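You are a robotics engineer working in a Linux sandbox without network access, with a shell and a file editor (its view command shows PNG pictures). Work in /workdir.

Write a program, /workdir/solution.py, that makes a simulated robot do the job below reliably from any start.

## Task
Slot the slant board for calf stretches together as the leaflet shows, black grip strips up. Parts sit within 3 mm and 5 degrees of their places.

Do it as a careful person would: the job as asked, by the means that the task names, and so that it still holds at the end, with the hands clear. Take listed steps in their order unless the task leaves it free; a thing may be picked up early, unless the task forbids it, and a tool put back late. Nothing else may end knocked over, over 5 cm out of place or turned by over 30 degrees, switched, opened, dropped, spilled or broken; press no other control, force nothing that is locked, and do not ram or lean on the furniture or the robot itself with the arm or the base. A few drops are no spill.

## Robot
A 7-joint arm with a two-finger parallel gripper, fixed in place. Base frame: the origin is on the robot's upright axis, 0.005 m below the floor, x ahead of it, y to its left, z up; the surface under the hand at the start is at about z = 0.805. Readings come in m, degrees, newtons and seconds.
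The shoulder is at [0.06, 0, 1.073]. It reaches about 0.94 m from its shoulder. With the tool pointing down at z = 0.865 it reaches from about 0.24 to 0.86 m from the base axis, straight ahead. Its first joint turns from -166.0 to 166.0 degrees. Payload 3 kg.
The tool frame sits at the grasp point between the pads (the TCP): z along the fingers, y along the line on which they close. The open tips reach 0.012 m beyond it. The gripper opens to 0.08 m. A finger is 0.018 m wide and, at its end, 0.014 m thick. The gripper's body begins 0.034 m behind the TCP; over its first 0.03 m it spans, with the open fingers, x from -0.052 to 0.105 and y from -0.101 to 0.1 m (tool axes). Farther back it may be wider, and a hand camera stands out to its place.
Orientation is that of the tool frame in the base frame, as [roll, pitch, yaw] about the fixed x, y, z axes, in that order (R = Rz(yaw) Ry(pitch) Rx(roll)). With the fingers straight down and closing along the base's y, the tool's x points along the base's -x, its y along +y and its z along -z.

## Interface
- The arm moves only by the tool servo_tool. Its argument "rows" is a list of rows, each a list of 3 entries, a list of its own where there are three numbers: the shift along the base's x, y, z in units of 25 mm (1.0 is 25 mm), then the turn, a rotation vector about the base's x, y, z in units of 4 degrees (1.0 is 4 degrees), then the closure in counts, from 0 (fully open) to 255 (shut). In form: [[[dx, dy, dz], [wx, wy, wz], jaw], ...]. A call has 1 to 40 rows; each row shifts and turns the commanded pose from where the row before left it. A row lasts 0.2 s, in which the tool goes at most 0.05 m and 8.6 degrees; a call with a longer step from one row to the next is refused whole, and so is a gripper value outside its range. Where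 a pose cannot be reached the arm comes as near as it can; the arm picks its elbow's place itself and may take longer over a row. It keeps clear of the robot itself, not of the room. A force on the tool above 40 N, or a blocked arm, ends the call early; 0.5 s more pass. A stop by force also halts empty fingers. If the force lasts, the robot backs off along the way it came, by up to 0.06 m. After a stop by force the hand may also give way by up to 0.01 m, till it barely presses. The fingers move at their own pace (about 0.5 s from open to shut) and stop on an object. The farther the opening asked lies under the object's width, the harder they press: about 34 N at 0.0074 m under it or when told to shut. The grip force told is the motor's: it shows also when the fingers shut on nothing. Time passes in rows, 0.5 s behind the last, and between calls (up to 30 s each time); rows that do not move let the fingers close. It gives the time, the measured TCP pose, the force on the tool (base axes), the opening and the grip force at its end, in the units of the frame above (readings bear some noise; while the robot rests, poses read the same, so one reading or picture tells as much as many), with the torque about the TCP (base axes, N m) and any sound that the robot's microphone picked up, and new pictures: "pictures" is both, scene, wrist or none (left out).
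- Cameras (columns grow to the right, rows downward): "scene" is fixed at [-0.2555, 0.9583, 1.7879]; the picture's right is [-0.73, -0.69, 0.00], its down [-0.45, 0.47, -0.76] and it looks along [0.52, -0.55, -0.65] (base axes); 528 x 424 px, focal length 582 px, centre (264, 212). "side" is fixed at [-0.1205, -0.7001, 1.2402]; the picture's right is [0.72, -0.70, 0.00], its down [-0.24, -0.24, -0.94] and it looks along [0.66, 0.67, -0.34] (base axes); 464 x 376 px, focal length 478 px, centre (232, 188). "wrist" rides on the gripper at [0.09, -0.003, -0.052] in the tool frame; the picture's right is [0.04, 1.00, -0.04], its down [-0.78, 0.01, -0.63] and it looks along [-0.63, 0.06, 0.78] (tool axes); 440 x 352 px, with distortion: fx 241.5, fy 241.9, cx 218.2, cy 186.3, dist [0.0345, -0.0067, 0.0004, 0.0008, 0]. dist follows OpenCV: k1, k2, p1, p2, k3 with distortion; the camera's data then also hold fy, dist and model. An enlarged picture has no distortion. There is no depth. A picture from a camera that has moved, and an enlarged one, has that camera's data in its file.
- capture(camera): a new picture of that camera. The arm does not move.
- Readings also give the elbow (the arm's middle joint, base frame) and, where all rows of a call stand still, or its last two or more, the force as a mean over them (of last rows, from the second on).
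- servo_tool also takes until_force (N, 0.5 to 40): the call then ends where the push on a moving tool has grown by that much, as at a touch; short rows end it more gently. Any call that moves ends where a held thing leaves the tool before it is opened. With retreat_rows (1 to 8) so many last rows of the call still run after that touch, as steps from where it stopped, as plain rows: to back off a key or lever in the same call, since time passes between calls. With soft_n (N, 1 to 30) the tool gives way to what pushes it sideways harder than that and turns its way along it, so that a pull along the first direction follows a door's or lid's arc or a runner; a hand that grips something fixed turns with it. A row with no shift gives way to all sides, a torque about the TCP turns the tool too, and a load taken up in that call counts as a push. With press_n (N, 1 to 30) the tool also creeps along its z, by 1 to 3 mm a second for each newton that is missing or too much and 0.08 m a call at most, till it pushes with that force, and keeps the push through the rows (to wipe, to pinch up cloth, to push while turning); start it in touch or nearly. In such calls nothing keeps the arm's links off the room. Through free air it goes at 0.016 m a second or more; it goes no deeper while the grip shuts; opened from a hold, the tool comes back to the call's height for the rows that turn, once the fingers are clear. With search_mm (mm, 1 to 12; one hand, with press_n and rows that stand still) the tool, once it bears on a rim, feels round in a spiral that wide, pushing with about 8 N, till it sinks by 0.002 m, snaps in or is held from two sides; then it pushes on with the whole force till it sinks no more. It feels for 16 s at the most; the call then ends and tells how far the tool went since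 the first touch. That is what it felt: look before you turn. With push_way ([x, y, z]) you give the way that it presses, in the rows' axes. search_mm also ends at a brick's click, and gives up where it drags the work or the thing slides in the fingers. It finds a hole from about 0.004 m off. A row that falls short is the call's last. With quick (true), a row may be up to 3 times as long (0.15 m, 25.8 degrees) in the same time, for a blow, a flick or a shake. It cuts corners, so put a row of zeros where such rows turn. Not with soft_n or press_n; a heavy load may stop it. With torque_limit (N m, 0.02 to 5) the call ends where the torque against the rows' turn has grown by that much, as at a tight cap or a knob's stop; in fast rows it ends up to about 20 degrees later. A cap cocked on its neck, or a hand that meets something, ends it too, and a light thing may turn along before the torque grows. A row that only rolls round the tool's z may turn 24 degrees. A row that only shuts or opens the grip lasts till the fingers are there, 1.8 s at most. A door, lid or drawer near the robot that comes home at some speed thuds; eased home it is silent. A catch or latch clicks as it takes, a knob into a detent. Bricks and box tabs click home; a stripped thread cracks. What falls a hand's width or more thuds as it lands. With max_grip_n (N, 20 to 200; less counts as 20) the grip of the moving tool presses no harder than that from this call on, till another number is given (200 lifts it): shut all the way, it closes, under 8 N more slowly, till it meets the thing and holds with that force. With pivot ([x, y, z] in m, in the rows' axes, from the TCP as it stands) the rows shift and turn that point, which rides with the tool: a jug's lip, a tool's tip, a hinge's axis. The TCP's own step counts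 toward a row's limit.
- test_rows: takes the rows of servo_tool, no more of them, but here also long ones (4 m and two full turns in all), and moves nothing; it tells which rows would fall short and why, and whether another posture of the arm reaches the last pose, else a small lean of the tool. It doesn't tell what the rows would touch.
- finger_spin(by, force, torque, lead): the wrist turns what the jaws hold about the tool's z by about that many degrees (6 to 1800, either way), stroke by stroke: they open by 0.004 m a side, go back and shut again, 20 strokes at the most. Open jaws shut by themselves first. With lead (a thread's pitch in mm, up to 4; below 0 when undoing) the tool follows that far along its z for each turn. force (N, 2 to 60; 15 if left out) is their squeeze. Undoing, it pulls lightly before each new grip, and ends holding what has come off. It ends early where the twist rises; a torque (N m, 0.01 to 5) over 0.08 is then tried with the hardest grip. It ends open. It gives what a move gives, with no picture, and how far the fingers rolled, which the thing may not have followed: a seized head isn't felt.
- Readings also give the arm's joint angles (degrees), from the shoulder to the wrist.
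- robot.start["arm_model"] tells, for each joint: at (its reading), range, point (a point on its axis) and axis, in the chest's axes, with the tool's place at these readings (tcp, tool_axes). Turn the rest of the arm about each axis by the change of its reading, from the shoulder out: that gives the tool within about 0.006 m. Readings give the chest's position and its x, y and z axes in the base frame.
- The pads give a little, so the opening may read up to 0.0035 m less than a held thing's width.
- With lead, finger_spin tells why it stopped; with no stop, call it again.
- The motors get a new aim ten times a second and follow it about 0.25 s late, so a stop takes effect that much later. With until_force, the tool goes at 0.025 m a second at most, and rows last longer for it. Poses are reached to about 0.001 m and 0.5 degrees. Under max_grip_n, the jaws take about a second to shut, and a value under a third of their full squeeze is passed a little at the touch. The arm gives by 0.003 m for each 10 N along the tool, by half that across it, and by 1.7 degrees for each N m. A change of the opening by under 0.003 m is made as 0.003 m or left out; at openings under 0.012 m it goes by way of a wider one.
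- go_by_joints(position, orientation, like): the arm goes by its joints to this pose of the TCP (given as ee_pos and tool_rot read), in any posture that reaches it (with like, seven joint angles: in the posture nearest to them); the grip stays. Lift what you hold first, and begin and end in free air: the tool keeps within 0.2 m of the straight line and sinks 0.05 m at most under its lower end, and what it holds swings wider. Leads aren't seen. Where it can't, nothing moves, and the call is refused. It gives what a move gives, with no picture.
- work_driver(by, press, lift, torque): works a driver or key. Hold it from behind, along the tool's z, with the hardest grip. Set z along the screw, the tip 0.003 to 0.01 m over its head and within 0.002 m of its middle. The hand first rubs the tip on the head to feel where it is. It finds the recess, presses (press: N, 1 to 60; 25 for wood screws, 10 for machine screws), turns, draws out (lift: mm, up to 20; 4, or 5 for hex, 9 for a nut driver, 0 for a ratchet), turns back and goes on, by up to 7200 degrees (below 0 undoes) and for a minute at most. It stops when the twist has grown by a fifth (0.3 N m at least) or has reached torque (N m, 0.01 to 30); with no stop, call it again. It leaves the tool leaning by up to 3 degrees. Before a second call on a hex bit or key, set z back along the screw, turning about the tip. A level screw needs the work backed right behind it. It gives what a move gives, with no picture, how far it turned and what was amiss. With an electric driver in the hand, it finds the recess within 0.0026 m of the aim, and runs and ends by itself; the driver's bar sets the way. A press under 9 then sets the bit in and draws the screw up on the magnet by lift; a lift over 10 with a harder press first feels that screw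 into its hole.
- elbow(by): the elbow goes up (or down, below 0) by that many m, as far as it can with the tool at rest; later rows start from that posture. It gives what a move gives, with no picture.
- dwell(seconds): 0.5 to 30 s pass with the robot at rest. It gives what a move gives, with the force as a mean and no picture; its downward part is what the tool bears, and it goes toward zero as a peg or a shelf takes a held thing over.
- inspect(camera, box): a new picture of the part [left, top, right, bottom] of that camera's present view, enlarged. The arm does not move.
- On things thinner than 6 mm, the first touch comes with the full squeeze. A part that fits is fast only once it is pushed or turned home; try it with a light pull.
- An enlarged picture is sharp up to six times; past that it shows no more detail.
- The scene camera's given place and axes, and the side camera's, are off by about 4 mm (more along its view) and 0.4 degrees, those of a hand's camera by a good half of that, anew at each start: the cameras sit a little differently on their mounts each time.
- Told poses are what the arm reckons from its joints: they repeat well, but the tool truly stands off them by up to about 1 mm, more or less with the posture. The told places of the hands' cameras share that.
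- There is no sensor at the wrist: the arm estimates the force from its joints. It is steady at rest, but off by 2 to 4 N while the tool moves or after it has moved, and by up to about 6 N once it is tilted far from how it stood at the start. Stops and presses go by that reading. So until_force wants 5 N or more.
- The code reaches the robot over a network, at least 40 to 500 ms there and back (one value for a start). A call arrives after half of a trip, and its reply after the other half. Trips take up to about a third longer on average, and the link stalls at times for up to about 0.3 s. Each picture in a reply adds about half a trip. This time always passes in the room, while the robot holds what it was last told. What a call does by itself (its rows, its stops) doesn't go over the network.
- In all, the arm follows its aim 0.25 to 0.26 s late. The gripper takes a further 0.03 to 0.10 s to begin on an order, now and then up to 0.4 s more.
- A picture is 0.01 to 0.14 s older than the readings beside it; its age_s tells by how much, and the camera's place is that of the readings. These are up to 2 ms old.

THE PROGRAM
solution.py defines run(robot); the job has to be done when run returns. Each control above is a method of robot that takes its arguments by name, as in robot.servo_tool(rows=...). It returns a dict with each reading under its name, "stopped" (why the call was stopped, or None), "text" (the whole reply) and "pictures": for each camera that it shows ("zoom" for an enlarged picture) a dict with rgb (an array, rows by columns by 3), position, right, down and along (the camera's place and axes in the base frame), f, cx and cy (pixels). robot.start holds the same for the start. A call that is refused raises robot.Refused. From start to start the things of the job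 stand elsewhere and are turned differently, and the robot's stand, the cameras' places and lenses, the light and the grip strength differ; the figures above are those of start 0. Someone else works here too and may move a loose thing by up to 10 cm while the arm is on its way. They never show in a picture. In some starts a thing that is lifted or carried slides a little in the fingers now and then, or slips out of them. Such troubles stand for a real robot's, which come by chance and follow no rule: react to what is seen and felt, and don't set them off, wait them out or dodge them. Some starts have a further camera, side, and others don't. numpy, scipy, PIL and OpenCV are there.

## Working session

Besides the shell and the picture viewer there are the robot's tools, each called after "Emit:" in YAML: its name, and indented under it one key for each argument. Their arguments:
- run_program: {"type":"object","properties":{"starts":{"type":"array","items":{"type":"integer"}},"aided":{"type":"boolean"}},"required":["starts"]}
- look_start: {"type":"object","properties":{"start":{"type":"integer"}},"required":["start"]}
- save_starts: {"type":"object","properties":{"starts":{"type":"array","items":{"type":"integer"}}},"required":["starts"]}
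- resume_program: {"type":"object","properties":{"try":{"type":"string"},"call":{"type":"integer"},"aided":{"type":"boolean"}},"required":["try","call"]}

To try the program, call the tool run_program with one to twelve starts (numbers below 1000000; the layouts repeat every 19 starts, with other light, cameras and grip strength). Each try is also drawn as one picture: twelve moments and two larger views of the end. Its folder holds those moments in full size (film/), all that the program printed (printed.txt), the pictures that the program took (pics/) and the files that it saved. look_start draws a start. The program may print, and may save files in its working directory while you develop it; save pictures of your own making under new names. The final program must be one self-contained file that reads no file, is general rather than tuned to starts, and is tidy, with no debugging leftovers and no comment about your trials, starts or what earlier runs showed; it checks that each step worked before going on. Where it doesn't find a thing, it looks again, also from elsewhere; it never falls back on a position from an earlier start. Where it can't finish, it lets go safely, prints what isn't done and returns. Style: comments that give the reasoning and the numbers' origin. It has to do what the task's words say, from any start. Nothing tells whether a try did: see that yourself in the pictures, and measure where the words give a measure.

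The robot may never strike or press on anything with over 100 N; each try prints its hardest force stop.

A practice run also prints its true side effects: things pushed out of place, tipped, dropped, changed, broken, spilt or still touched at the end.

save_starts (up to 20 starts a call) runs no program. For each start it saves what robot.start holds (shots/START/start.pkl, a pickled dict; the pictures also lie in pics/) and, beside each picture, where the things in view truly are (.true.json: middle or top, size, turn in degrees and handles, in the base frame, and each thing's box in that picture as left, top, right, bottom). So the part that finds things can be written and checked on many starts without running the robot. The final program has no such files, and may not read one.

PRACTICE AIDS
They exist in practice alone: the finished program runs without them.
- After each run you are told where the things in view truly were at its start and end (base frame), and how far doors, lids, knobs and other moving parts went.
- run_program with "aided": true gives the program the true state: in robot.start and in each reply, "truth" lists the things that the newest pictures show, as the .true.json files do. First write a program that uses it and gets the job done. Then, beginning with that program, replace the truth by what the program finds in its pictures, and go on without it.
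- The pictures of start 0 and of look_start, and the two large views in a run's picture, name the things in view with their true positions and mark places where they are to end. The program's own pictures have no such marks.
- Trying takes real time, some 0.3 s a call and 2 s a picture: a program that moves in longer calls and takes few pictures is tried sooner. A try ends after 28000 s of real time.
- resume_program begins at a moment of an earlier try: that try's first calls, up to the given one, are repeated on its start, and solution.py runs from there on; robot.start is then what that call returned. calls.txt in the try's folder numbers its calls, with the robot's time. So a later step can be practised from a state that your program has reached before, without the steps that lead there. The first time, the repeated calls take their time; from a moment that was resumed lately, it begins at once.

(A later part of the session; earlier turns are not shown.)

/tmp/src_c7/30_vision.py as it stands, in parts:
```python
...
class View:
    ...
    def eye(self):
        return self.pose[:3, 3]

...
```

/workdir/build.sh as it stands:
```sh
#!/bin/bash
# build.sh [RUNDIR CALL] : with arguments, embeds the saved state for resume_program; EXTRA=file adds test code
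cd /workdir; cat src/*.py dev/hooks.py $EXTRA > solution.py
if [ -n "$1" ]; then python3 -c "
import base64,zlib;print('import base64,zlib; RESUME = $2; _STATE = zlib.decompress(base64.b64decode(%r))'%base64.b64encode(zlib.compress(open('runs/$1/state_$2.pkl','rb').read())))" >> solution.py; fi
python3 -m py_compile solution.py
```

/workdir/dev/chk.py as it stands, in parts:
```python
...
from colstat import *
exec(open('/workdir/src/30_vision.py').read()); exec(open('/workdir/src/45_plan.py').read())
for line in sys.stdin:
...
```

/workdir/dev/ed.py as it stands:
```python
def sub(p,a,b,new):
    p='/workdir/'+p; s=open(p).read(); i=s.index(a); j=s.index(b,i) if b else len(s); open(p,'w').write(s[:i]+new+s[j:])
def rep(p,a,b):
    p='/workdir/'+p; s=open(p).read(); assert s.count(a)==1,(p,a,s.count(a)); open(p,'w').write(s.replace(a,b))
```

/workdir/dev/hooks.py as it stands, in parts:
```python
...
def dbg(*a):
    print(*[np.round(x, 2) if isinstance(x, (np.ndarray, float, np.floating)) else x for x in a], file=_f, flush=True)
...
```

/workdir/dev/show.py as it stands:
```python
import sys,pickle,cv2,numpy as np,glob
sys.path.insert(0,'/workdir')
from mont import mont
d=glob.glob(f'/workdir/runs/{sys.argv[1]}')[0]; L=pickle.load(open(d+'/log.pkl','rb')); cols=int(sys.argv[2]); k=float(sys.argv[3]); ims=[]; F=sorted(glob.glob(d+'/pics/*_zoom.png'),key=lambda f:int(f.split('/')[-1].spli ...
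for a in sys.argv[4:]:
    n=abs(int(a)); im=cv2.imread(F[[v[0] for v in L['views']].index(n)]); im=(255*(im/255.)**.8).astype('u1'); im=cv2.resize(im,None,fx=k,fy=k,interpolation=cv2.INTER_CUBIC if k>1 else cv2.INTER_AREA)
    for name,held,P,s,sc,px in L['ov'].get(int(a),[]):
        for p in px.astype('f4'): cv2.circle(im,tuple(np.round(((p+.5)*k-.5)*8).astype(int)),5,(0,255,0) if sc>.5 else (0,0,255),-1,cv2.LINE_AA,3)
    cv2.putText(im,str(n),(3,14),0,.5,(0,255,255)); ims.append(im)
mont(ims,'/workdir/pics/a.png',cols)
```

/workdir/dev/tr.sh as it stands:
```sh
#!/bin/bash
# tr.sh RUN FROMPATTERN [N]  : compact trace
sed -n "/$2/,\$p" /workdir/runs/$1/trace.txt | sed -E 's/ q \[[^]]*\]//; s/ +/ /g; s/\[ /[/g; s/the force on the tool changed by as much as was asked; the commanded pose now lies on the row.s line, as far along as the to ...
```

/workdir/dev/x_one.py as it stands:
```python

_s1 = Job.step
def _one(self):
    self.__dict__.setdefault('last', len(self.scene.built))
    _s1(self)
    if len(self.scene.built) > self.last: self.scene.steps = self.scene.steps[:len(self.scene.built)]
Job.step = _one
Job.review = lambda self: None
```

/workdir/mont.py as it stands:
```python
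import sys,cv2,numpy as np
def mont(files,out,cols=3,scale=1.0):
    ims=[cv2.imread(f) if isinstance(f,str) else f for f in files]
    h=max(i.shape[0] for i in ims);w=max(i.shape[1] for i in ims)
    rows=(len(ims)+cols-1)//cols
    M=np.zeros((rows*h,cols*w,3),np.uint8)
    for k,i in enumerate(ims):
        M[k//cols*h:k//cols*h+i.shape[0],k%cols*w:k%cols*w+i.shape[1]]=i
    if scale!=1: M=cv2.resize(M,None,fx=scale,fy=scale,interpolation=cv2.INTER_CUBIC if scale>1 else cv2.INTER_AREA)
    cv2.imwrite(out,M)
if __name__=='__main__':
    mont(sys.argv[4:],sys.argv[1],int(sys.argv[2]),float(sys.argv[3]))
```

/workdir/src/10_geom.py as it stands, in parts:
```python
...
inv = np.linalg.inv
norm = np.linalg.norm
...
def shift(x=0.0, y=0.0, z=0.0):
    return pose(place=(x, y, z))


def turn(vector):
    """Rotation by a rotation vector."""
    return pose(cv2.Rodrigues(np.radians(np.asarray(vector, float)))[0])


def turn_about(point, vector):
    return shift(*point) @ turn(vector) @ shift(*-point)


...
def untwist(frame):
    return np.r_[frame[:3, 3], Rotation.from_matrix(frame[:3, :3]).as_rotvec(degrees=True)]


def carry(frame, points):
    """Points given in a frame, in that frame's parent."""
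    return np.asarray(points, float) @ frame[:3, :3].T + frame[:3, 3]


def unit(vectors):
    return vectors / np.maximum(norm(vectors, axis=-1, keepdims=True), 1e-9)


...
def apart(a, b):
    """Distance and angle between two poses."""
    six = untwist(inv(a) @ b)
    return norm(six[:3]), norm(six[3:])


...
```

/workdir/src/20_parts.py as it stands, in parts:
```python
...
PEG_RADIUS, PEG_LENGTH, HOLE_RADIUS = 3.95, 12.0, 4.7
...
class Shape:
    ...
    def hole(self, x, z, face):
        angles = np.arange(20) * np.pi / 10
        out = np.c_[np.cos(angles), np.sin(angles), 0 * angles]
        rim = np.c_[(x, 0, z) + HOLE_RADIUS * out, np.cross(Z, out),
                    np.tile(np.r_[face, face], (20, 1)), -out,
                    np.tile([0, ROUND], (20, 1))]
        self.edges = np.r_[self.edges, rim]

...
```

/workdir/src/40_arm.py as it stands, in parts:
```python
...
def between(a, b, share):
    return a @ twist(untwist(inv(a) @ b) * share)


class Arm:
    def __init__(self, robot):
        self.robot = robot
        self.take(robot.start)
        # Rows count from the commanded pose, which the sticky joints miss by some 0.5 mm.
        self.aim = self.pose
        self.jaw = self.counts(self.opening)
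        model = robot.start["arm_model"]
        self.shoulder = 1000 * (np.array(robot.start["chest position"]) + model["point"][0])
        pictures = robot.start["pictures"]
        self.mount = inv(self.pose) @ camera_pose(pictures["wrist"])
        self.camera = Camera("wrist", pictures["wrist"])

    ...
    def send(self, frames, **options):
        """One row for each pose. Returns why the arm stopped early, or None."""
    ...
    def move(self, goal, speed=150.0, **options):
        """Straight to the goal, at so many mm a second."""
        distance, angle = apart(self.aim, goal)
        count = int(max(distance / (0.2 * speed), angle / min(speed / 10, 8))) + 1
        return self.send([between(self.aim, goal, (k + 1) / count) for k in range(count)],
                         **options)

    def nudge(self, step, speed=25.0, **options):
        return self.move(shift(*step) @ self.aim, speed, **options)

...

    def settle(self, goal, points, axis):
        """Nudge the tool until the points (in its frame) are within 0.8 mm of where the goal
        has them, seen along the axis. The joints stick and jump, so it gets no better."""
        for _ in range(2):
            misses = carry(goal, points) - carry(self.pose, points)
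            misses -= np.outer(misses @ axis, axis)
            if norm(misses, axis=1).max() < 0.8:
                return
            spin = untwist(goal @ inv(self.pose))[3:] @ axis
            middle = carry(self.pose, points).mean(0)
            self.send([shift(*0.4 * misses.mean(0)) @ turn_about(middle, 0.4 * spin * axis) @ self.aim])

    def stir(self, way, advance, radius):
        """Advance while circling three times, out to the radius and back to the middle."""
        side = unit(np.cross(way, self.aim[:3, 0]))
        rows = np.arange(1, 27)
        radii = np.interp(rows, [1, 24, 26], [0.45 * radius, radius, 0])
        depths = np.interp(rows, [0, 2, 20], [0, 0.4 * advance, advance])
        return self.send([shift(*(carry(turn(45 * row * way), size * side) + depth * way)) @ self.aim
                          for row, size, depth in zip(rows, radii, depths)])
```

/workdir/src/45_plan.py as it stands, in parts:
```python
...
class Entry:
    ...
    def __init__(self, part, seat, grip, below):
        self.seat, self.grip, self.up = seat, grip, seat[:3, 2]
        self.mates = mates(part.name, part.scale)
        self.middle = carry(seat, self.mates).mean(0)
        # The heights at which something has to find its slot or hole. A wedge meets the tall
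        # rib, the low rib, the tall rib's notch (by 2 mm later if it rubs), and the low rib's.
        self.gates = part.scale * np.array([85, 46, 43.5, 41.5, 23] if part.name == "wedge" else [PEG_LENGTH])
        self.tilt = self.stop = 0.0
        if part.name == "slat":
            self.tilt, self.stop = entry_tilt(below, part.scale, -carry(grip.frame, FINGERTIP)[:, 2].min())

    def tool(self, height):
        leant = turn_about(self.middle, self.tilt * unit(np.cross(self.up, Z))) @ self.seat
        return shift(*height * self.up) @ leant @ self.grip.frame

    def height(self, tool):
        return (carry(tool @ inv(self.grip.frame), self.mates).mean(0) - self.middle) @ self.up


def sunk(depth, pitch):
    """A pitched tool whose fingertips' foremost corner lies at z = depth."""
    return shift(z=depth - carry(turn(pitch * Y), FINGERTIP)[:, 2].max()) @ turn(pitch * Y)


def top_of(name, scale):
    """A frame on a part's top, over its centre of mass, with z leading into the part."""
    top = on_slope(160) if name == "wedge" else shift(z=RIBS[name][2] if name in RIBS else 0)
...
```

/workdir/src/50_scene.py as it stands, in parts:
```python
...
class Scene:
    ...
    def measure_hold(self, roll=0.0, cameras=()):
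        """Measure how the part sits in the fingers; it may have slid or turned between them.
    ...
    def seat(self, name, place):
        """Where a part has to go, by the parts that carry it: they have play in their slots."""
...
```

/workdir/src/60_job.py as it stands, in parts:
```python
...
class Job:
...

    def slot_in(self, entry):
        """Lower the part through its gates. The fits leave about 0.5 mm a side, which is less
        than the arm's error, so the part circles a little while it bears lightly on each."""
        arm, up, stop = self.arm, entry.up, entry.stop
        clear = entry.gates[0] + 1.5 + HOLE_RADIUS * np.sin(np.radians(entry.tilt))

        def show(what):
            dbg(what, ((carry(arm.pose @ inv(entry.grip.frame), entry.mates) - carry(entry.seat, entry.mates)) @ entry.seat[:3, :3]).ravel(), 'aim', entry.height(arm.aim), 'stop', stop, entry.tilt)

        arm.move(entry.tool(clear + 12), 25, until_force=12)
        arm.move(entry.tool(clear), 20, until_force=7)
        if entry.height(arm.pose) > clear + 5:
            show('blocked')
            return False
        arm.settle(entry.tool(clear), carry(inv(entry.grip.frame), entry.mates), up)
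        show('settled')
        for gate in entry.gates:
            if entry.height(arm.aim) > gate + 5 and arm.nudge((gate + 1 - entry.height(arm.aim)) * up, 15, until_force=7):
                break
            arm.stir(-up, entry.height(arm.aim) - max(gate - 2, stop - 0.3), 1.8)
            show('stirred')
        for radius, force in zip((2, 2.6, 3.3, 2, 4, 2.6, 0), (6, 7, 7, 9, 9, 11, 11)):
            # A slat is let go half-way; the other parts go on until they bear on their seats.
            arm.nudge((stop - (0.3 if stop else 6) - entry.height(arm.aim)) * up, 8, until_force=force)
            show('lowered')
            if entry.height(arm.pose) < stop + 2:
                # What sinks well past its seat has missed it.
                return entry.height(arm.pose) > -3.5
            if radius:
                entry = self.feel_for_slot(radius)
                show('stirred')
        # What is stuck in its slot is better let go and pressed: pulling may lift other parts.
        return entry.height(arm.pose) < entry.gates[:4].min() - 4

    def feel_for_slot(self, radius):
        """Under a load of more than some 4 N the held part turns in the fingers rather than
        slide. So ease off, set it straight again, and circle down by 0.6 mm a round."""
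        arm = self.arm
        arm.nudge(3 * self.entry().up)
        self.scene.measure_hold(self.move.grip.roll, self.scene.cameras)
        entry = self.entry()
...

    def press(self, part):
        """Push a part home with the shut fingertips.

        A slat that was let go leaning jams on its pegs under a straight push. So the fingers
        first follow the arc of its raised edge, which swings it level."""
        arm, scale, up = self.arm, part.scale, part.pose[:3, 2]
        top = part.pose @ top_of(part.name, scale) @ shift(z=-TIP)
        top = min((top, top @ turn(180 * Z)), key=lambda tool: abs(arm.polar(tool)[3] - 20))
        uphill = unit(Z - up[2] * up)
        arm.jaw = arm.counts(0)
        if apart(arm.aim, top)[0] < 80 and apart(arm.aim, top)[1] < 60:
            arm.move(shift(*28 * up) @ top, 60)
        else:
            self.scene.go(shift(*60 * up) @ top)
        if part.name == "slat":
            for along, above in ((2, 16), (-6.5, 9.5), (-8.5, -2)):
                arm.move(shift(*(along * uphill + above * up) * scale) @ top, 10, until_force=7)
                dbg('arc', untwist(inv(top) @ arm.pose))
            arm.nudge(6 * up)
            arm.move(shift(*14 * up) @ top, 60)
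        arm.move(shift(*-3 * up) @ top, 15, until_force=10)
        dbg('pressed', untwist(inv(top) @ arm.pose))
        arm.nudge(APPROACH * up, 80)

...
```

```bash
cd /workdir && grep -v '^   #' runs/039_start126/trace.txt | sed -E 's/ +/ /g' | cut -c1-200
```

```text
===== wedge 3 held 161 cpu 0
hold 0.94 [0.94] [ 0.05 -0.03 -0.02 0. 0.05 -0.01] [163]
build 0.77 [-0.08 0.04 0.41 0. 0. 0.02] [165, 167]
 tall rib 0.79 [ 0.93 -0.14 0.04 0.21 0.15 -0.11]
 low rib 0.89 [ 0.05 0.13 -0.09 -0.2 -0.04 -0.79]
hold 0.9 [0.96, 0.82, 0.89] [-0.5 -0.25 0.01 -0.06 -0.2 -0.01] [170, 171, 172]
settled [ 0.07 0.26 91.45 -0.03 0.66 92.12] aim 90.93 stop 0.0 0.0
stirred [-0.18 -0.28 88.93 -0.2 -0.07 89.1 ] aim 87.43 stop 0.0 0.0
stirred [-0.23 -0.01 48.44 -0.14 -0.11 47.87] aim 46.4 stop 0.0 0.0
stirred [-0.49 0.21 45.56 -0.47 0.11 45.49] aim 43.77 stop 0.0 0.0
stirred [-0.46 -0.28 44.65 -0.56 -0.33 45.32] aim 41.66 stop 0.0 0.0
lowered [-1.63 0.04 43.3 -1.58 -0.01 42.98] aim 43.14 stop 0.0 0.0
hold 0.85 [0.9, 0.78, 0.83] [ 4.93 -0.41 -0.98 -0.04 -3.19 0.09] [183, 184, 185]
stirred [-0.96 -0.62 43.15 -0.92 -0.39 42.81] aim 40.72 stop 0.0 0.0
lowered [-3.31 -0.76 41.32 -3.18 -0.6 40.49] aim 40.91 stop 0.0 0.0
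hold 0.24 [0.19, 0.23, 0.26] [ 0.2 0.01 0.55 -0.01 -1.34 0.04] [192, 193, 194]
SLID 0.84 [ 0.32 -0.37 -0.57 -0.04 5.49 0.03]
SLID 0.84 [ 0.33 -0.37 -0.59 -0.03 5.5 0.02]
SLID 0.85 [ 0.28 -0.22 -0.94 -0.02 5.39 -0.13]
stirred [-2.72 -0.55 41.32 -2.78 -0.03 41.71] aim 38.95 stop 0.0 0.0
lowered [-2.84 -0.64 41.12 -2.9 -0.11 41.51] aim 41.31 stop 0.0 0.0
hold 0.24 [0.12, 0.21, 0.24] [ 0.36 -0.67 0.63 0.01 -1.28 0.01] [201, 202, 203]
SLID 0.85 [ 0.27 -0.01 0.05 -0. 4.85 0.11]
SLID 0.85 [0.26 0. 0.04 0.02 4.82 0.09]
stirred [ 2.25 0.55 43.13 1.78 0.31 46.05] aim 38.47 stop 0.0 0.0
lowered [ 2.05 0. 43.93 1.71 0.26 46.11] aim 45.02 stop 0.0 0.0
hold 0.87 [0.74, 0.85, 0.87] [ 0.27 0.05 -0.2 -0.05 -0.1 -0.03] [210, 211, 212]
stirred [ 0.25 -0.73 40.31 0.64 -1.05 37.52] aim 42.45 stop 0.0 0.0
lowered [-0.6 -0.68 3.9 -0.32 -1. 1.85] aim 2.87 stop 0.0 0.0
hold 0.89 [0.8, 0.89, 0.88] [-0.15 0.33 -0.27 0.08 -0.04 -0.03] [219, 220, 221]
stirred [ 0.19 0.01 -0.22 0.07 -0.12 0.56] aim 0.22 stop 0.0 0.0
lowered [ 0.23 0.17 0.12 0.15 -0.21 0.65] aim 0.39 stop 0.0 0.0
===== wedge 3 228 cpu 5
build 0.76 [ 0.93 0.24 0.35 0. 0.01 -0.07] [230, 232]
 tall rib 0.84 [ 1.32 -0.15 0.09 -0.13 0.17 -0.65]
 low rib 0.86 [ 0.13 -0.04 0.03 -0.26 -0.03 -0.93]
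 wedge 0.78 [-0.18 -0.8 0.56 0.1 -0.01 -0.47]
real 352.21 cpu 5.55
```

```bash
cd /workdir && dev/tr.sh 039_start126 '#174 ' 62 150 | grep -v SLID
```

```text
 #174 t304 3 {'until_force': 7} [380.4 493.2 993.6] F [1.6, -2.0, -2.6] w 12.5 27.3 lag [0.3 0.5 0.9] [-0.3 -0.1 0.2]
settled [0.07 0.26 91.45 -0.03 0.66 92.12] aim 90.93 stop 0.0 0.0
 #175 t309 26 [379.8 492.8 990.8] F [1.1, -1.0, -2.3] w 12.5 27.3 lag [-0.3 0.1 1.6] [-0. -0.1 0.1]
stirred [-0.18 -0.28 88.93 -0.2 -0.07 89.1 ] aim 87.43 stop 0.0 0.0
 #176 t313 13 {'until_force': 7} [380. 492.9 953.9] F [1.1, -3.4, 1.5] w 12.5 26.9 lag [-0.1 0.2 2.7] [-0.3 -0.1 -0. ]
 #177 t318 26 [380.1 492.7 949.9] F [1.4, -2.5, -1.0] w 12.5 26.4 lag [-0. -0. 1.7] [0.1 0.2 -0. ]
stirred [-0.23 -0.01 48.44 -0.14 -0.11 47.87] aim 46.4 stop 0.0 0.0
 #178 t324 26 [380. 493.2 947.3] F [-0.3, -2.6, -1.3] w 12.5 27.4 lag [-0.1 0.5 1.8] [-0. 0.1 -0. ]
stirred [-0.49 0.21 45.56 -0.47 0.11 45.49] aim 43.77 stop 0.0 0.0
 #179 t330 26 [379.4 493.1 946.8] F [0.9, -0.7, 3.4] w 12.5 27.5 lag [-0.7 0.4 3.4] [-0.2 -0.2 -0. ]
stirred [-0.46 -0.28 44.65 -0.56 -0.33 45.32] aim 41.66 stop 0.0 0.0
 #180 t331 6 {'until_force': 7} [379.1 494.4 945. ] F [-0.6, 1.2, -3.8] w 12.5 26.7 stopped in row 3: TOUCH lag [0. 0. 0.] [0. 0. 0.]
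 #181 t332 31 {'until_force': 6} [379.2 493.9 944.9] F [0.2, 0.0, -4.1] w 12.5 27.1 stopped in row 3: TOUCH lag [0. 0. 0.] [-0. -0. 0.]
lowered [-1.63 0.04 43.3 -1.58 -0.01 42.98] aim 43.14 stop 0.0 0.0
 #182 t333 1 [380. 492.8 946.3] F [0.5, -1.0, -6.7] w 12.5 26.9 lag [0.8 -1.1 -1.6] [0. 0.1 -0. ]
hold 0.85 [0.9, 0.78, 0.83] [4.93 -0.41 -0.98 -0.04 -3.19 0.09] [183, 184, 185]
 #186 t335 4 [380.9 491.8 947.2] F [1.0, -2.1, -4.4] w 12.5 26.7 lag [0.7 -1.4 -0.4] [-0.4 0.1 -0. ]
 #187 t341 26 [380.2 492.3 946.6] F [-1.1, -0.4, 4.0] w 12.5 27.0 lag [0. -0.9 0.8] [-0. 0.1 0. ]
 #188 t347 26 [379.5 492.9 945.4] F [0.7, -0.3, 5.5] w 12.5 27.1 lag [-0.7 -0.3 1.4] [0. 0. 0.1]
 #189 t353 26 [379.2 493.5 944.4] F [-1.0, 1.7, 7.3] w 12.5 27.2 lag [-1. 0.3 2.2] [0.2 0. 0.1]
stirred [-0.96 -0.62 43.15 -0.92 -0.39 42.81] aim 40.72 stop 0.0 0.0
 #190 t354 30 {'until_force': 7} [377.9 495.2 942.3] F [-1.5, 2.1, -3.0] w 12.5 26.8 stopped in row 5: TOUCH lag [0. 0. 0.] [-0. -0. 0.]
lowered [-3.31 -0.76 41.32 -3.18 -0.6 40.49] aim 40.91 stop 0.0 0.0
 #191 t355 1 [378.3 494.6 944.1] F [0.1, 0.2, -6.1] w 12.5 27.4 lag [0.4 -0.6 -1.2] [-0. -0. 0.]
hold 0.24 [0.19, 0.23, 0.26] [0.2 0.01 0.55 -0.01 -1.34 0.04] [192, 193, 194]
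 #195 t359 6 [379.9 492.8 945. ] F [0.1, -3.0, -4.2] w 12.5 26.6 lag [-0. -0.3 0.2] [-0.4 -0.2 0.2]
 #196 t365 26 [379.1 493.1 944.6] F [0.1, -0.5, 4.6] w 12.5 26.9 lag [-0.8 -0. 1.6] [-0.1 -0.3 0.1]
 #197 t370 26 [378.4 494.3 943.4] F [-2.1, 0.9, 4.9] w 12.5 26.7 lag [-1.5 1.2 2.2] [-0.1 -0.3 0.2]
 #198 t376 26 [377.9 495.2 942. ] F [-2.8, 0.5, 7.6] w 12.5 27.3 lag [-2. 2.1 2.6] [-0. -0.2 0.2]
stirred [-2.72 -0.55 41.32 -2.78 -0.03 41.71] aim 38.95 stop 0.0 0.0
 #199 t378 29 {'until_force': 7} [377.7 495.2 941.8] F [-1.1, 0.9, -0.4] w 12.5 27.9 stopped in row 3: TOUCH lag [0. 0. 0.] [-0. 0. -0.]
lowered [-2.84 -0.64 41.12 -2.9 -0.11 41.51] aim 41.31 stop 0.0 0.0
 #200 t378 1 [379.1 493.7 942.4] F [-1.8, 0.8, -5.3] w 12.5 27.3 lag [1.4 -1.5 -2.4] [0.2 0.4 -0. ]
hold 0.24 [0.12, 0.21, 0.24] [0.36 -0.67 0.63 0.01 -1.28 0.01] [201, 202, 203]
 #204 t382 5 [381.7 490.8 945.9] F [0.2, -2.9, 2.4] w 12.5 27.4 lag [1.9 -2.5 1.6] [-0.6 -0.4 -0.2]
 #205 t388 26 [381.1 491.8 946.1] F [0.8, -2.5, 6.6] w 12.5 26.8 lag [1.3 -1.5 3.6] [-0.4 -0.3 -0.1]
 #206 t394 26 [380.9 492.2 945.8] F [0.8, -4.1, 13.2] w 12.5 26.6 lag [1.1 -1.1 5.1] [-0.6 -0.5 -0.1]
 #207 t400 26 [380.7 492.7 945.2] F [-0.6, -2.9, 18.1] w 12.5 27.0 lag [0.9 -0.6 6.3] [-0.9 -0.8 -0.1]
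stirred [2.25 0.55 43.13 1.78 0.31 46.05] aim 38.47 stop 0.0 0.0
 #208 t401 28 {'until_force': 9} [380.6 492.5 945.6] F [-1.4, -0.1, 1.0] w 12.5 26.7 stopped in row 5: TOUCH lag [0. 0. 0.] [-0. -0. 0.]
lowered [2.05 0. 43.93 1.71 0.26 46.11] aim 45.02 stop 0.0 0.0
 #209 t402 1 [381.1 491.6 946.6] F [1.2, -0.7, -3.5] w 12.5 26.9 lag [0.5 -0.9 -2. ] [0.7 0.5 -0.2]
hold 0.87 [0.74, 0.85, 0.87] [0.27 0.05 -0.2 -0.05 -0.1 -0.03] [210, 211, 212]
 #213 t403 1 [380. 492.3 947.1] F [2.2, -2.6, -4.0] w 12.5 26.9 lag [0.4 -1.1 -1.4] [0.5 -0. 0. ]
 #214 t409 26 [379.4 492.2 945.9] F [1.8, 0.6, 1.4] w 12.5 26.9 lag [-0.2 -1.2 -0.8] [0.9 0.2 -0.2]
 #215 t415 26 [379.7 491.7 942.2] F [2.4, 0.9, -2.4] w 12.5 27.2 lag [0.1 -1.7 -2.7] [1. 0.6 -0.2]
 #216 t420 26 [379.6 491.7 939.4] F [2.3, -0.3, -1.4] w 12.5 27.8 lag [0. -1.7 -3.7] [1. 0.6 -0.1]
stirred [0.25 -0.73 40.31 0.64 -1.05 37.52] aim 42.45 stop 0.0 0.0
 #217 t426 31 {'until_force': 9} [378.9 492.6 903.4] F [1.3, 1.1, 0.8] w 12.5 27.3 stopped in row 27: TOUCH lag [0. 0. 0.] [0. -0. -0.]
lowered [-0.6 -0.68 3.9 -0.32 -1. 1.85] aim 2.87 stop 0.0 0.0
 #218 t427 1 [379.5 491.5 905. ] F [1.3, 1.2, -4.6] w 12.5 27.0 lag [0.6 -1.1 -1.4] [0.5 0.4 -0. ]
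hold 0.89 [0.8, 0.89, 0.88] [-0.15 0.33 -0.27 0.08 -0.04 -0.03] [219, 220, 221]
 #222 t429 1 [379.5 492.2 904.9] F [-0.7, -0.7, -3.9] w 12.5 26.2 lag [-0.1 -0.9 -1.6] [0.5 0.5 -0.3]
 #223 t434 26 [379.3 492.7 903.7] F [0.0, -1.4, -1.6] w 12.5 27.3 lag [-0.3 -0.4 -1. ] [0. 0.3 -0.3]
 #224 t440 26 [379.2 493.5 902.1] F [-0.6, -1.0, 2.8] w 12.5 27.3 lag [-0.4 0.4 -0.8] [-0.1 0.1 -0.2]
 #225 t446 26 [379.5 493.2 901.1] F [0.2, -1.4, 5.9] w 12.5 26.7 lag [-0.1 0.1 -0. ] [-0.3 -0.1 -0.1]
stirred [0.19 0.01 -0.22 0.07 -0.12 0.56] aim 0.22 stop 0.0 0.0
```

```bash
cd /workdir && python3 dev/show.py 039_start126 3 1.4 -185 -194 -203
```

```text
(no output)
```

View /workdir/pics/a.png

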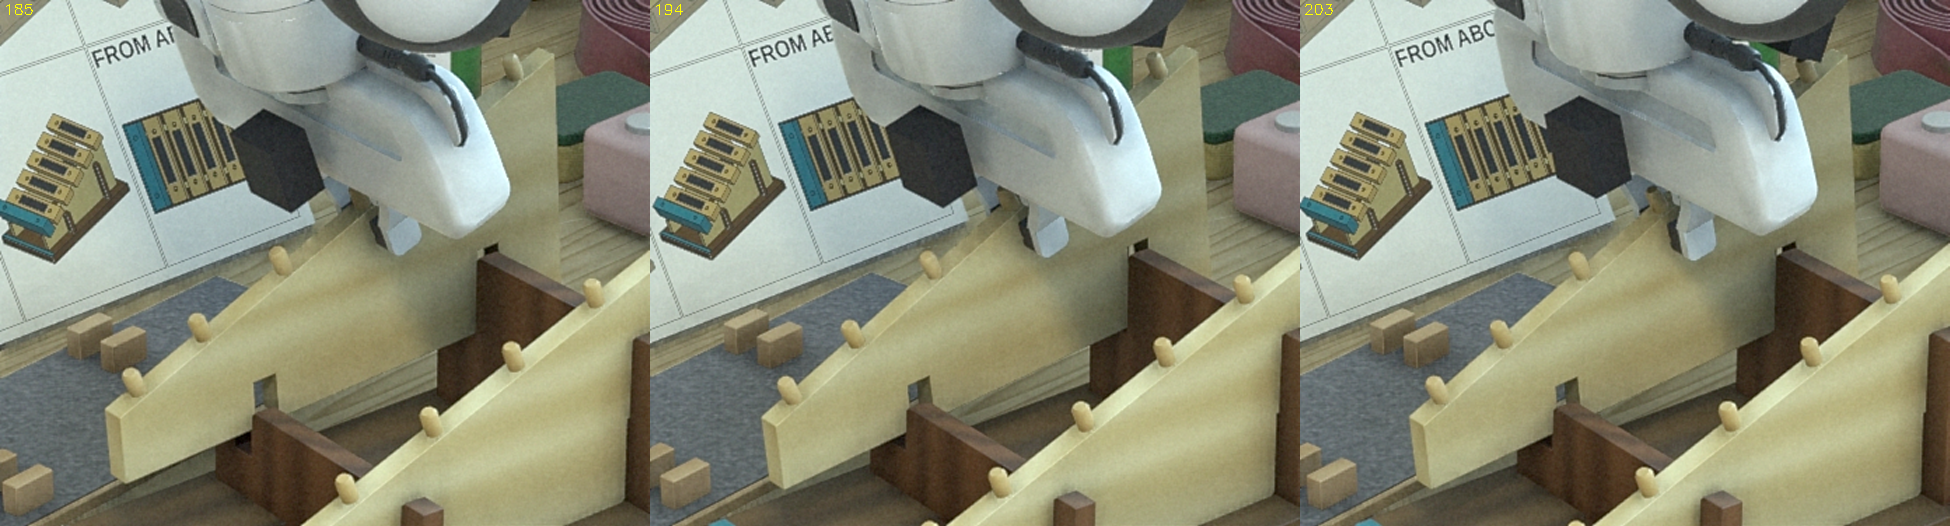

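```bash
cd /workdir/dev && cat > /tmp/e.py <<'EOF'
from ed import *
sub('src/60_job.py', '    def slot_in(self', '    def press(self', '''    def slot_in(self, entry):
        """Lower the part through its gates. The fits leave about 0.5 mm a side, which is less
        than the arm's error, so the part circles a little while it bears lightly on each."""
        arm, gates, stop = self.arm, entry.gates, entry.stop
        clear = gates[0] + 1.5 + HOLE_RADIUS * np.sin(np.radians(entry.tilt))

        def show(what):
            dbg(what, ((carry(arm.pose @ inv(entry.grip.frame), entry.mates) - carry(entry.seat, entry.mates)) @ entry.seat[:3, :3]).ravel(), 'aim', entry.height(arm.aim), 'stop', stop, entry.tilt)

        arm.move(entry.tool(clear + 12), 25, until_force=12)
        arm.move(entry.tool(clear), 20, until_force=7)
        if entry.height(arm.pose) > clear + 5:
            show('blocked')
            return False
        arm.settle(entry.tool(clear), carry(inv(entry.grip.frame), entry.mates), entry.up)
        show('settled')
        for radius, force in zip((1.8, 2.2, 3, 2, 3.6, 2.6, 3), (6, 7, 7, 9, 9, 11, 11)):
            for gate in gates:
                if entry.height(arm.aim) > gate + 5 and arm.move(entry.tool(gate + 1), 15, until_force=force + 1):
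                    break
                arm.stir(entry.tool(max(gate - 2, stop - 0.3)), entry.up, radius)
                show('stirred')
            else:
                # A slat is let go half-way; the other parts go on until they bear on their seats.
                arm.move(entry.tool(stop - (0.3 if stop else 6)), 8, until_force=force)
            show('lowered')
            if entry.height(arm.pose) < stop + 2.3:
                # What sinks well past its seat has missed it.
                return entry.height(arm.pose) > -3.5
            # Under load the part turns in the fingers rather than slide. So ease off (arm and
            # pads spring back by some 3 mm first), set it straight, and come down anew.
            arm.nudge(8 * entry.up)
            self.scene.measure_hold(self.move.grip.roll, self.scene.cameras)
            entry = self.entry()
            height, stop = entry.height(arm.aim), entry.stop
            arm.move(entry.tool(height), 10, until_force=12)
            gates = np.r_[height - 2, height - 4.5, height - 7, entry.gates[entry.gates < height - 8]]
        # What is stuck in its slot is better let go and pressed: pulling may lift other parts.
        arm.move(entry.tool(stop), 8, until_force=7)
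        return entry.height(arm.pose) < entry.gates[:4].min() - 4

''')
sub('src/45_plan.py','        # The heights at which something','        self.tilt = self.stop','''        # The heights at which something has to find its slot or hole. A wedge meets the tall
        # rib, the low rib, the tall rib's notch (2 mm later if it rubs), and the low rib's.
        self.is_wedge, self.scale = part.name == "wedge", part.scale
        self.gates = part.scale * np.array([85, 46, 43.5, 41.5, 23] if self.is_wedge else [PEG_LENGTH])
''')
sub('src/45_plan.py','    def tool(self, height)','def sunk(','''    def tool(self, height):
        """The tool's pose that has the part at this height above its seat.

        A wedge that bears on a rib turns a little in the fingers, which swings its foot towards
        that rib. So it comes from the other side, and the load helps it into the notch."""
        lead = self.is_wedge * np.interp(height / self.scale, (0, 21, 25, 39, 42), (0, 0.5, 0.5, -0.3, -1.3))
        leant = turn_about(self.middle, self.tilt * unit(np.cross(self.up, Z))) @ self.seat
        return shift(*height * self.up) @ leant @ shift(lead) @ self.grip.frame

    def height(self, tool):
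        """How far the part's higher end is above its seat."""
        return max((carry(tool @ inv(self.grip.frame), self.mates) - carry(self.seat, self.mates)) @ self.up)


''')
sub('src/40_arm.py','    def settle(self',None,'''    def settle(self, goal, points, axis):
        """Nudge the tool until the points (in its frame) are within 0.8 mm of where the goal
        has them, seen along the axis. The joints stick and jump, so it gets no better."""
        for _ in range(2):
            misses = carry(goal, points) - carry(self.pose, points)
            misses -= np.outer(misses @ axis, axis)
            if norm(misses, axis=1).max() < 0.8:
                return
            spin = untwist(goal @ inv(self.pose))[3:] @ axis
            middle, aim = carry(self.pose, points).mean(0), self.aim
            self.send([shift(*0.4 * misses.mean(0)) @ turn_about(middle, 0.4 * spin * axis) @ aim])
            # Left out of the reckoning, the nudge lasts through the moves that follow.
            self.aim = aim

    def stir(self, goal, axis, radius):
        """Go to the goal while circling three times, out to the radius and back to the middle."""
        side = unit(np.cross(self.aim[:3, 0], axis))
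        rows = np.arange(1, 27)
        radii = np.interp(rows, [1, 24, 26], [0.45 * radius, radius, 0])
        shares = np.interp(rows, [0, 2, 20], [0, 0.4, 1])
        self.send([shift(*carry(turn(-45 * row * axis), size * side)) @ between(self.aim, goal, share)
                   for row, size, share in zip(rows, radii, shares)])
''')
rep('src/40_arm.py','''                self.aim = self.pose
                if "left the tool"''','''                self.aim = self.pose
                if "row's line" in stopped:
                    # After a touch, the commanded pose is as far along its line as the tool got.
                    line = [between(a, b, k / 10) for a, b in zip(path, path[1:]) for k in range(11)]
                    self.aim = min(line, key=lambda frame: sum(apart(frame, self.pose)))
                if "left the tool"''')
EOF
PYTHONPATH=. python3 /tmp/e.py; cd ..; grep -h -o "stopped in row [0-9]*: .* lag" runs/03*/trace.txt | sed -E 's/[0-9.]+/N/g' | sort | uniq -c | sort -rn | head; EXTRA=dev/x_one.py ./build.sh 035_start126 161
```

```text
    169 stopped in row N: the force on the tool changed by as much as was asked; the commanded pose now lies on the row's line, as far along as the tool got lag
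      3 stopped in row N: the force on the tool passed its limit at N N (the readings are from after the stop); the commanded pose is now the measured one lag
```

Emit:
resume_program:
  try: "035_start126"
  call: 161
  aided: true

```text
start 126: the program ran to its end; ended at 391 s after 46 calls; force stops 0; side effects: none; picture: runs/040_start126/film.png
truly, at the start (base frame, m): base plate middle [0.317, 0.48, 0.81], turned -53.0 degrees; low cross rib middle [0.463, 0.318, 0.841], turned 131.0 degrees; tall cross rib middle [0.508, 0.266, 0.861], turned 131.0 degrees; wedge side middle [0.429, 0.608, 0.878], turned 137.0 degrees; wedge side middle [0.479, 0.662, 0.878], turned 137.0 degrees; heel bar middle [0.561, 0.198, 0.826], turned 146.0 degrees; tread slat middle [0.046, 0.766, 0.816], turned 129.0 degrees; tread slat middle [0.074, 0.705, 0.816], turned 134.0 degrees; tread slat middle [0.118, 0.658, 0.816], turned 128.0 degrees; tread slat middle [0.173, 0.612, 0.816], turned 125.0 degrees; tread slat middle [0.674, 0.178, 0.816], turned 59.0 degrees; rib board middle [0.532, 0.238, 0.811], turned -49.0 degrees; add key middle [0.694, 0.328, 0.858], slid to -0.0 (shut 0.0, open 0.002); start key middle [0.721, 0.298, 0.858], slid to -0.0 (shut 0.0, open 0.002); hold timer middle [0.717, 0.294, 0.828], turned -48.0 degrees; clear key middle [0.748, 0.269, 0.858], slid to -0.0 (shut 0.0, open 0.002)
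truly, at the end (base frame, m): base plate middle [0.317, 0.48, 0.81], turned -53.0 degrees; low cross rib middle [0.286, 0.522, 0.839], turned 127.0 degrees; tall cross rib middle [0.371, 0.408, 0.859], turned 127.0 degrees; wedge side middle [0.271, 0.445, 0.891], turned -53.0 degrees; wedge side middle [0.364, 0.514, 0.891], turned -53.0 degrees; heel bar middle [0.561, 0.198, 0.826], turned 146.0 degrees; tread slat middle [0.046, 0.766, 0.816], turned 129.0 degrees; tread slat middle [0.074, 0.705, 0.816], turned 134.0 degrees; tread slat middle [0.118, 0.658, 0.816], turned 128.0 degrees; tread slat middle [0.173, 0.612, 0.816], turned 125.0 degrees; tread slat middle [0.674, 0.178, 0.816], turned 59.0 degrees; wedge board middle [0.454, 0.635, 0.812], turned -43.0 degrees; tread board middle [0.111, 0.692, 0.804], turned -53.0 degrees; rib board middle [0.532, 0.238, 0.811], turned -49.0 degrees; middle bench drawer middle [0.395, 0.536, 0.668], slid to 0.0 (shut 0.0, open 0.36); slant board leaflet middle [0.62, 0.741, 0.932], turned -49.0 degrees
truly, parts that move: add key slides from 0 (shut) to 2 (open) mm: -0 at the start, -0 to -0 on the way, -0 at the end; start key slides from 0 (shut) to 2 (open) mm: -0 at the start, -0 to -0 on the way, -0 at the end; clear key slides from 0 (shut) to 2 (open) mm: -0 at the start, -0 to -0 on the way, -0 at the end; middle bench drawer slides from 0 (shut) to 360 (open) mm: 0 at the start, 0 to 0 on the way, 0 at the end
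The slant board is put together.
```

```bash
cd /workdir && dev/tr.sh 040_start126 '#174 ' 40 150
```

```text
 #174 t303 3 {'until_force': 7} [379.8 494.3 994.1] F [1.7, -0.2, -0.8] w 12.5 27.0 lag [0.4 0.4 1.5] [-0.3 -0.1 0. ]
settled [-1.11 0.48 92.05 -1.21 0.55 92.72] aim 90.93 stop 0.0 0.0
 #175 t308 26 [379.7 494.2 990.5] F [1.9, -1.2, -2.6] w 12.5 26.7 lag [0.3 0.3 1.4] [-0.3 -0.1 0. ]
stirred [-1.09 0.34 88.45 -1.19 0.41 89.12] aim 87.43 stop 0.0 0.0
 #176 t312 13 {'until_force': 7} [379.3 494.1 953.9] F [1.1, -1.4, -0.1] w 12.5 27.0 lag [-0.1 0.2 2.8] [-0. -0.3 0.1]
 #177 t317 26 [379.3 494.5 950.9] F [0.6, -2.0, -1.5] w 12.5 26.8 lag [-0.1 0.6 2.8] [0.1 -0.1 -0. ]
stirred [-1.88 0.43 49.26 -1.87 0.35 49.19] aim 46.4 stop 0.0 0.0
 #178 t324 26 [378.9 494.1 947.4] F [-0.1, -2.1, 0.6] w 12.5 26.9 lag [-0.6 0.3 2. ] [0. -0.1 0.1]
stirred [-1.7 -0.27 45.62 -1.73 -0.1 45.8 ] aim 43.77 stop 0.0 0.0
 #179 t330 26 [379.3 493.9 944.3] F [0.3, -0.2, -0.2] w 12.5 26.6 lag [-0.6 0.7 1. ] [0.1 0.1 -0.1]
stirred [-1.5 -0.03 42.8 -1.45 -0.2 42.48] aim 41.66 stop 0.0 0.0
 #180 t332 6 {'until_force': 7} [379.5 494.3 929.1] F [-1.9, -1.6, 1.6] w 12.5 27.6 lag [-1. 1.9 2.2] [-0. -0.1 -0. ]
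 #181 t337 26 [379.9 493.4 925. ] F [-0.6, 0.0, -1.5] w 12.5 26.9 lag [-0.6 1. 1.1] [0.2 0.3 -0.1]
stirred [-0.94 0.15 23.78 -0.83 -0.02 22.96] aim 22.2 stop 0.0 0.0
 #182 t339 18 {'until_force': 6} [379.8 493.4 920.6] F [0.5, -1.3, -4.0] w 12.5 27.1 stopped in row 5: TOUCH lag [-0.6 0.9 0. ] [0.3 0.2 0.1]
lowered [-1. -0.02 19.37 -0.89 0.1 18.56] aim 18.91 stop 0.0 0.0
 #183 t340 2 [380.5 493.1 928.2] F [-1.7, -2.7, -7.1] w 12.5 27.2 lag [0.1 0.6 -0.4] [0.4 0.2 -0.1]
hold 0.86 [0.96, 0.83, 0.8] [-0.12 0.24 -0.66 -0.06 0.22 0.02] [184, 185, 186]
 #187 t341 1 {'until_force': 12} [380.4 493.2 928.8] F [-0.6, -2.6, -6.1] w 12.5 27.2 lag [0.3 0.8 -0.1] [0.3 0.2 -0.2]
 #188 t347 26 [379.6 492.9 926.4] F [-0.3, -0.7, -4.0] w 12.5 27.4 lag [-0.5 0.5 1.5] [0.1 0. 0. ]
stirred [-0.35 -0.05 24.16 -0.3 -0.05 23.8 ] aim 22.45 stop 0.0 0.0
 #189 t353 26 [379.6 493.1 924.3] F [-0.9, 0.6, -1.5] w 12.5 27.0 lag [-0.5 0.7 1.9] [0. -0.2 0. ]
stirred [-0.31 0.12 21.79 -0.33 0.16 21.93] aim 19.95 stop 0.0 0.0
 #190 t359 26 [379.2 492.9 921.2] F [3.8, 0.7, -1.8] w 12.5 26.9 lag [-0.8 0.4 1.3] [0.1 -0.2 0.2]
stirred [-0.39 -0.41 18.69 -0.41 -0.07 18.83] aim 17.45 stop 0.0 0.0
 #191 t360 15 {'until_force': 7} [379.6 493.1 914.1] F [1.3, -0.1, -2.7] w 12.5 27.0 stopped in row 7: TOUCH lag [-0.4 0.5 -0. ] [0.2 -0. 0.1]
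lowered [-0.51 -0.02 11.86 -0.46 0.27 11.5 ] aim 11.67 stop 0.0 0.0
 #192 t362 2 [379.8 492.2 921.2] F [-1.0, -2.3, -7.5] w 12.5 27.1 lag [-0.2 -0.4 -0.9] [0.4 0.1 -0.3]
hold 0.91 [0.94, 0.81, 0.9] [-0.87 0.13 0.3 0.03 0.37 0.05] [193, 194, 195]
 #196 t363 1 {'until_force': 12} [379.9 492.4 921.8] F [-1.2, -1.9, -7.6] w 12.5 27.3 lag [-0.3 0.3 -0.8] [0.5 0. -0.3]
 #197 t369 26 [380. 492.4 919.7] F [-0.1, -1.1, -4.7] w 12.5 27.2 lag [-0.1 0.2 1.1] [0.1 -0.1 -0.1]
stirred [0.08 0.32 17.42 0.09 -0.06 17.37] aim 16.31 stop 0.0 0.0
 #198 t374 26 [380. 492.9 917.4] F [0.7, -1.0, -2.3] w 12.5 27.4 lag [-0.1 0.7 1.3] [0. -0.2 -0. ]
stirred [-0.22 0.53 14.98 -0.25 0.45 15.18] aim 13.81 stop 0.0 0.0
 #199 t380 26 [380.2 492.7 914.9] F [0.1, -1.8, 0.4] w 12.5 27.3 lag [0.1 0.5 1.3] [-0. -0.1 -0.1]
stirred [0.06 0.66 12.48 0.03 0.28 12.68] aim 11.31 stop 0.0 0.0
 #200 t383 11 {'until_force': 7} [379.9 493.2 903.8] F [0.4, -0.8, 1.1] w 12.5 27.2 stopped in row 10: TOUCH lag [-0.1 0.8 -0.1] [-0.1 -0.3 -0.1]
lowered [-0.32 0.76 1.1 -0.42 0.44 1.81] aim 1.55 stop 0.0 0.0
 #201 t384 2 [380.9 493.1 903.8] F [1.8, -0.5, 0.0] w 22.6 0.1 lag [0.9 0.7 -0.1] [-0.1 -0.3 -0.1]
 #202 t386 5 [370.9 505. 945.7] F [1.0, -1.7, -0.7] w 22.6 0.0 lag [0.4 0.1 -0.3] [-0.1 -0.3 -0.1]
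```

```bash
cd /workdir && cat dev/x_one.py > dev/x_off.py && cat >> dev/x_off.py <<'EOF'
_seat = Scene.seat
Scene.seat = lambda self, name, place: _seat(self, name, place) @ (shift(*OFF) if self.held else np.eye(4))
OFF = (2.0, 1.0)
EOF
EXTRA=dev/x_off.py ./build.sh 035_start126 161
```

```text
(no output)
```

Emit:
resume_program:
  try: "035_start126"
  call: 161
  aided: true

```text
start 126: the program ran to its end; ended at 412 s after 55 calls; force stops 0; side effects: none; picture: runs/041_start126/film.png
truly, at the start (base frame, m): base plate middle [0.317, 0.48, 0.81], turned -53.0 degrees; low cross rib middle [0.463, 0.318, 0.841], turned 131.0 degrees; tall cross rib middle [0.508, 0.266, 0.861], turned 131.0 degrees; wedge side middle [0.429, 0.608, 0.878], turned 137.0 degrees; wedge side middle [0.479, 0.662, 0.878], turned 137.0 degrees; heel bar middle [0.561, 0.198, 0.826], turned 146.0 degrees; tread slat middle [0.046, 0.766, 0.816], turned 129.0 degrees; tread slat middle [0.074, 0.705, 0.816], turned 134.0 degrees; tread slat middle [0.118, 0.658, 0.816], turned 128.0 degrees; tread slat middle [0.173, 0.612, 0.816], turned 125.0 degrees; tread slat middle [0.674, 0.178, 0.816], turned 59.0 degrees; rib board middle [0.532, 0.238, 0.811], turned -49.0 degrees; add key middle [0.694, 0.328, 0.858], slid to -0.0 (shut 0.0, open 0.002); start key middle [0.721, 0.298, 0.858], slid to -0.0 (shut 0.0, open 0.002); hold timer middle [0.717, 0.294, 0.828], turned -48.0 degrees; clear key middle [0.748, 0.269, 0.858], slid to -0.0 (shut 0.0, open 0.002)
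truly, at the end (base frame, m): base plate middle [0.317, 0.48, 0.81], turned -53.0 degrees; low cross rib middle [0.286, 0.522, 0.839], turned 126.0 degrees; tall cross rib middle [0.371, 0.409, 0.859], turned 126.0 degrees; wedge side middle [0.271, 0.446, 0.891], turned -53.0 degrees; wedge side middle [0.364, 0.514, 0.891], turned -53.0 degrees; heel bar middle [0.561, 0.198, 0.826], turned 146.0 degrees; tread slat middle [0.046, 0.766, 0.816], turned 129.0 degrees; tread slat middle [0.074, 0.705, 0.816], turned 134.0 degrees; tread slat middle [0.118, 0.658, 0.816], turned 128.0 degrees; tread slat middle [0.173, 0.612, 0.816], turned 125.0 degrees; tread slat middle [0.674, 0.178, 0.816], turned 59.0 degrees; wedge board middle [0.454, 0.635, 0.812], turned -43.0 degrees; tread board middle [0.111, 0.692, 0.804], turned -53.0 degrees; rib board middle [0.532, 0.238, 0.811], turned -49.0 degrees; middle bench drawer middle [0.395, 0.536, 0.668], slid to 0.0 (shut 0.0, open 0.36); slant board leaflet middle [0.62, 0.741, 0.932], turned -49.0 degrees
truly, parts that move: add key slides from 0 (shut) to 2 (open) mm: -0 at the start, -0 to -0 on the way, -0 at the end; start key slides from 0 (shut) to 2 (open) mm: -0 at the start, -0 to -0 on the way, -0 at the end; clear key slides from 0 (shut) to 2 (open) mm: -0 at the start, -0 to -0 on the way, -0 at the end; middle bench drawer slides from 0 (shut) to 360 (open) mm: 0 at the start, 0 to 0 on the way, 0 at the end
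The slant board is put together.
```

```bash
cd /workdir && grep -v '^   #' runs/041_start126/trace.txt | sed -E 's/ +/ /g' | cut -c1-200 | head -70
```

```text
===== wedge 3 held 161 cpu 0
hold 0.92 [0.92] [ 0.09 -0.09 -0.08 0.01 0.08 -0.01] [163]
build 0.81 [-0.14 -0. 0.52 -0. 0. 0.04] [165, 167]
 tall rib 0.86 [ 1.02 -0.25 -0. 0.15 0.15 -0.02]
 low rib 0.87 [ 0.01 0.15 -0.11 -0.21 -0.04 -0.77]
hold 0.9 [0.96, 0.83, 0.89] [-0.34 -0.22 -0.16 -0.09 -0.31 0.04] [170, 171, 172]
settled [-1.8 0.04 91.21 -1.89 0.16 91.83] aim 90.93 stop 0.0 0.0
stirred [-2.06 0.4 87.95 -2.12 0.36 88.32] aim 87.43 stop 0.0 0.0
stirred [-2.47 0.11 48.25 -2.53 0.37 48.62] aim 46.4 stop 0.0 0.0
stirred [-2.11 0.22 45.25 -2.17 0.24 45.62] aim 43.77 stop 0.0 0.0
stirred [-2.11 -0.03 43.91 -2.2 0.03 44.53] aim 41.66 stop 0.0 0.0
lowered [-3.19 0.57 43.72 -3.18 0.38 43.6 ] aim 41.66 stop 0.0 0.0
hold 0.87 [0.96, 0.8, 0.86] [-0.43 0.36 -0.16 -0.08 0.4 -0.01] [182, 183, 184]
stirred [-2.38 0.09 48.45 -2.29 0.45 47.85] aim 45.87 stop 0.0 0.0
stirred [-1.99 0.12 45.44 -2.01 0.18 45.58] aim 43.37 stop 0.0 0.0
stirred [-2.07 0.37 43.94 -2.09 0.23 44.08] aim 40.87 stop 0.0 0.0
lowered [-3.29 0.76 43.09 -3.17 -0.27 42.24] aim 40.87 stop 0.0 0.0
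hold 0.86 [0.96, 0.8, 0.84] [-0.46 -0.49 0.39 -0.01 0.26 -0.04] [191, 192, 193]
stirred [-2. 0.63 47.53 -1.96 0.36 47.28] aim 45.5 stop 0.0 0.0
stirred [-1.74 0.11 44.76 -1.78 -0.26 45. ] aim 43.0 stop 0.0 0.0
stirred [-1.5 -0.31 41.8 -1.5 -0.74 41.79] aim 40.5 stop 0.0 0.0
stirred [-0.94 0.09 24.2 -0.94 -0.78 24.19] aim 22.2 stop 0.0 0.0
lowered [-1.13 -0.3 22.81 -1.02 -0.59 22.06] aim 22.2 stop 0.0 0.0
hold 0.83 [0.93, 0.8, 0.8] [-2.15 0.29 0.3 0. 1.46 -0.07] [202, 203, 204]
stirred [-0.45 0.16 28.94 -0.47 -0.38 29.03] aim 27.83 stop 0.0 0.0
stirred [-0.34 0.16 26.68 -0.31 -0.31 26.52] aim 25.33 stop 0.0 0.0
stirred [-0.26 -0.03 23.38 -0.23 -0.26 23.22] aim 22.83 stop 0.0 0.0
lowered [-1.8 -0.45 1.41 -1.85 -0.38 1.74] aim 1.59 stop 0.0 0.0
===== wedge 3 211 cpu 2
build 0.77 [ 0.08 0.59 -0.11 0. 0.01 0.01] [213, 215]
 tall rib 0.83 [ 1.04 0.08 0.08 -0.01 0.13 -0.91]
 low rib 0.81 [ 0.09 0.03 0.07 -0.27 -0.05 -1.02]
 wedge 0.79 [ 0.46 -0.31 1. 0.19 0.02 -0.36]
real 267.88 cpu 1.91
```

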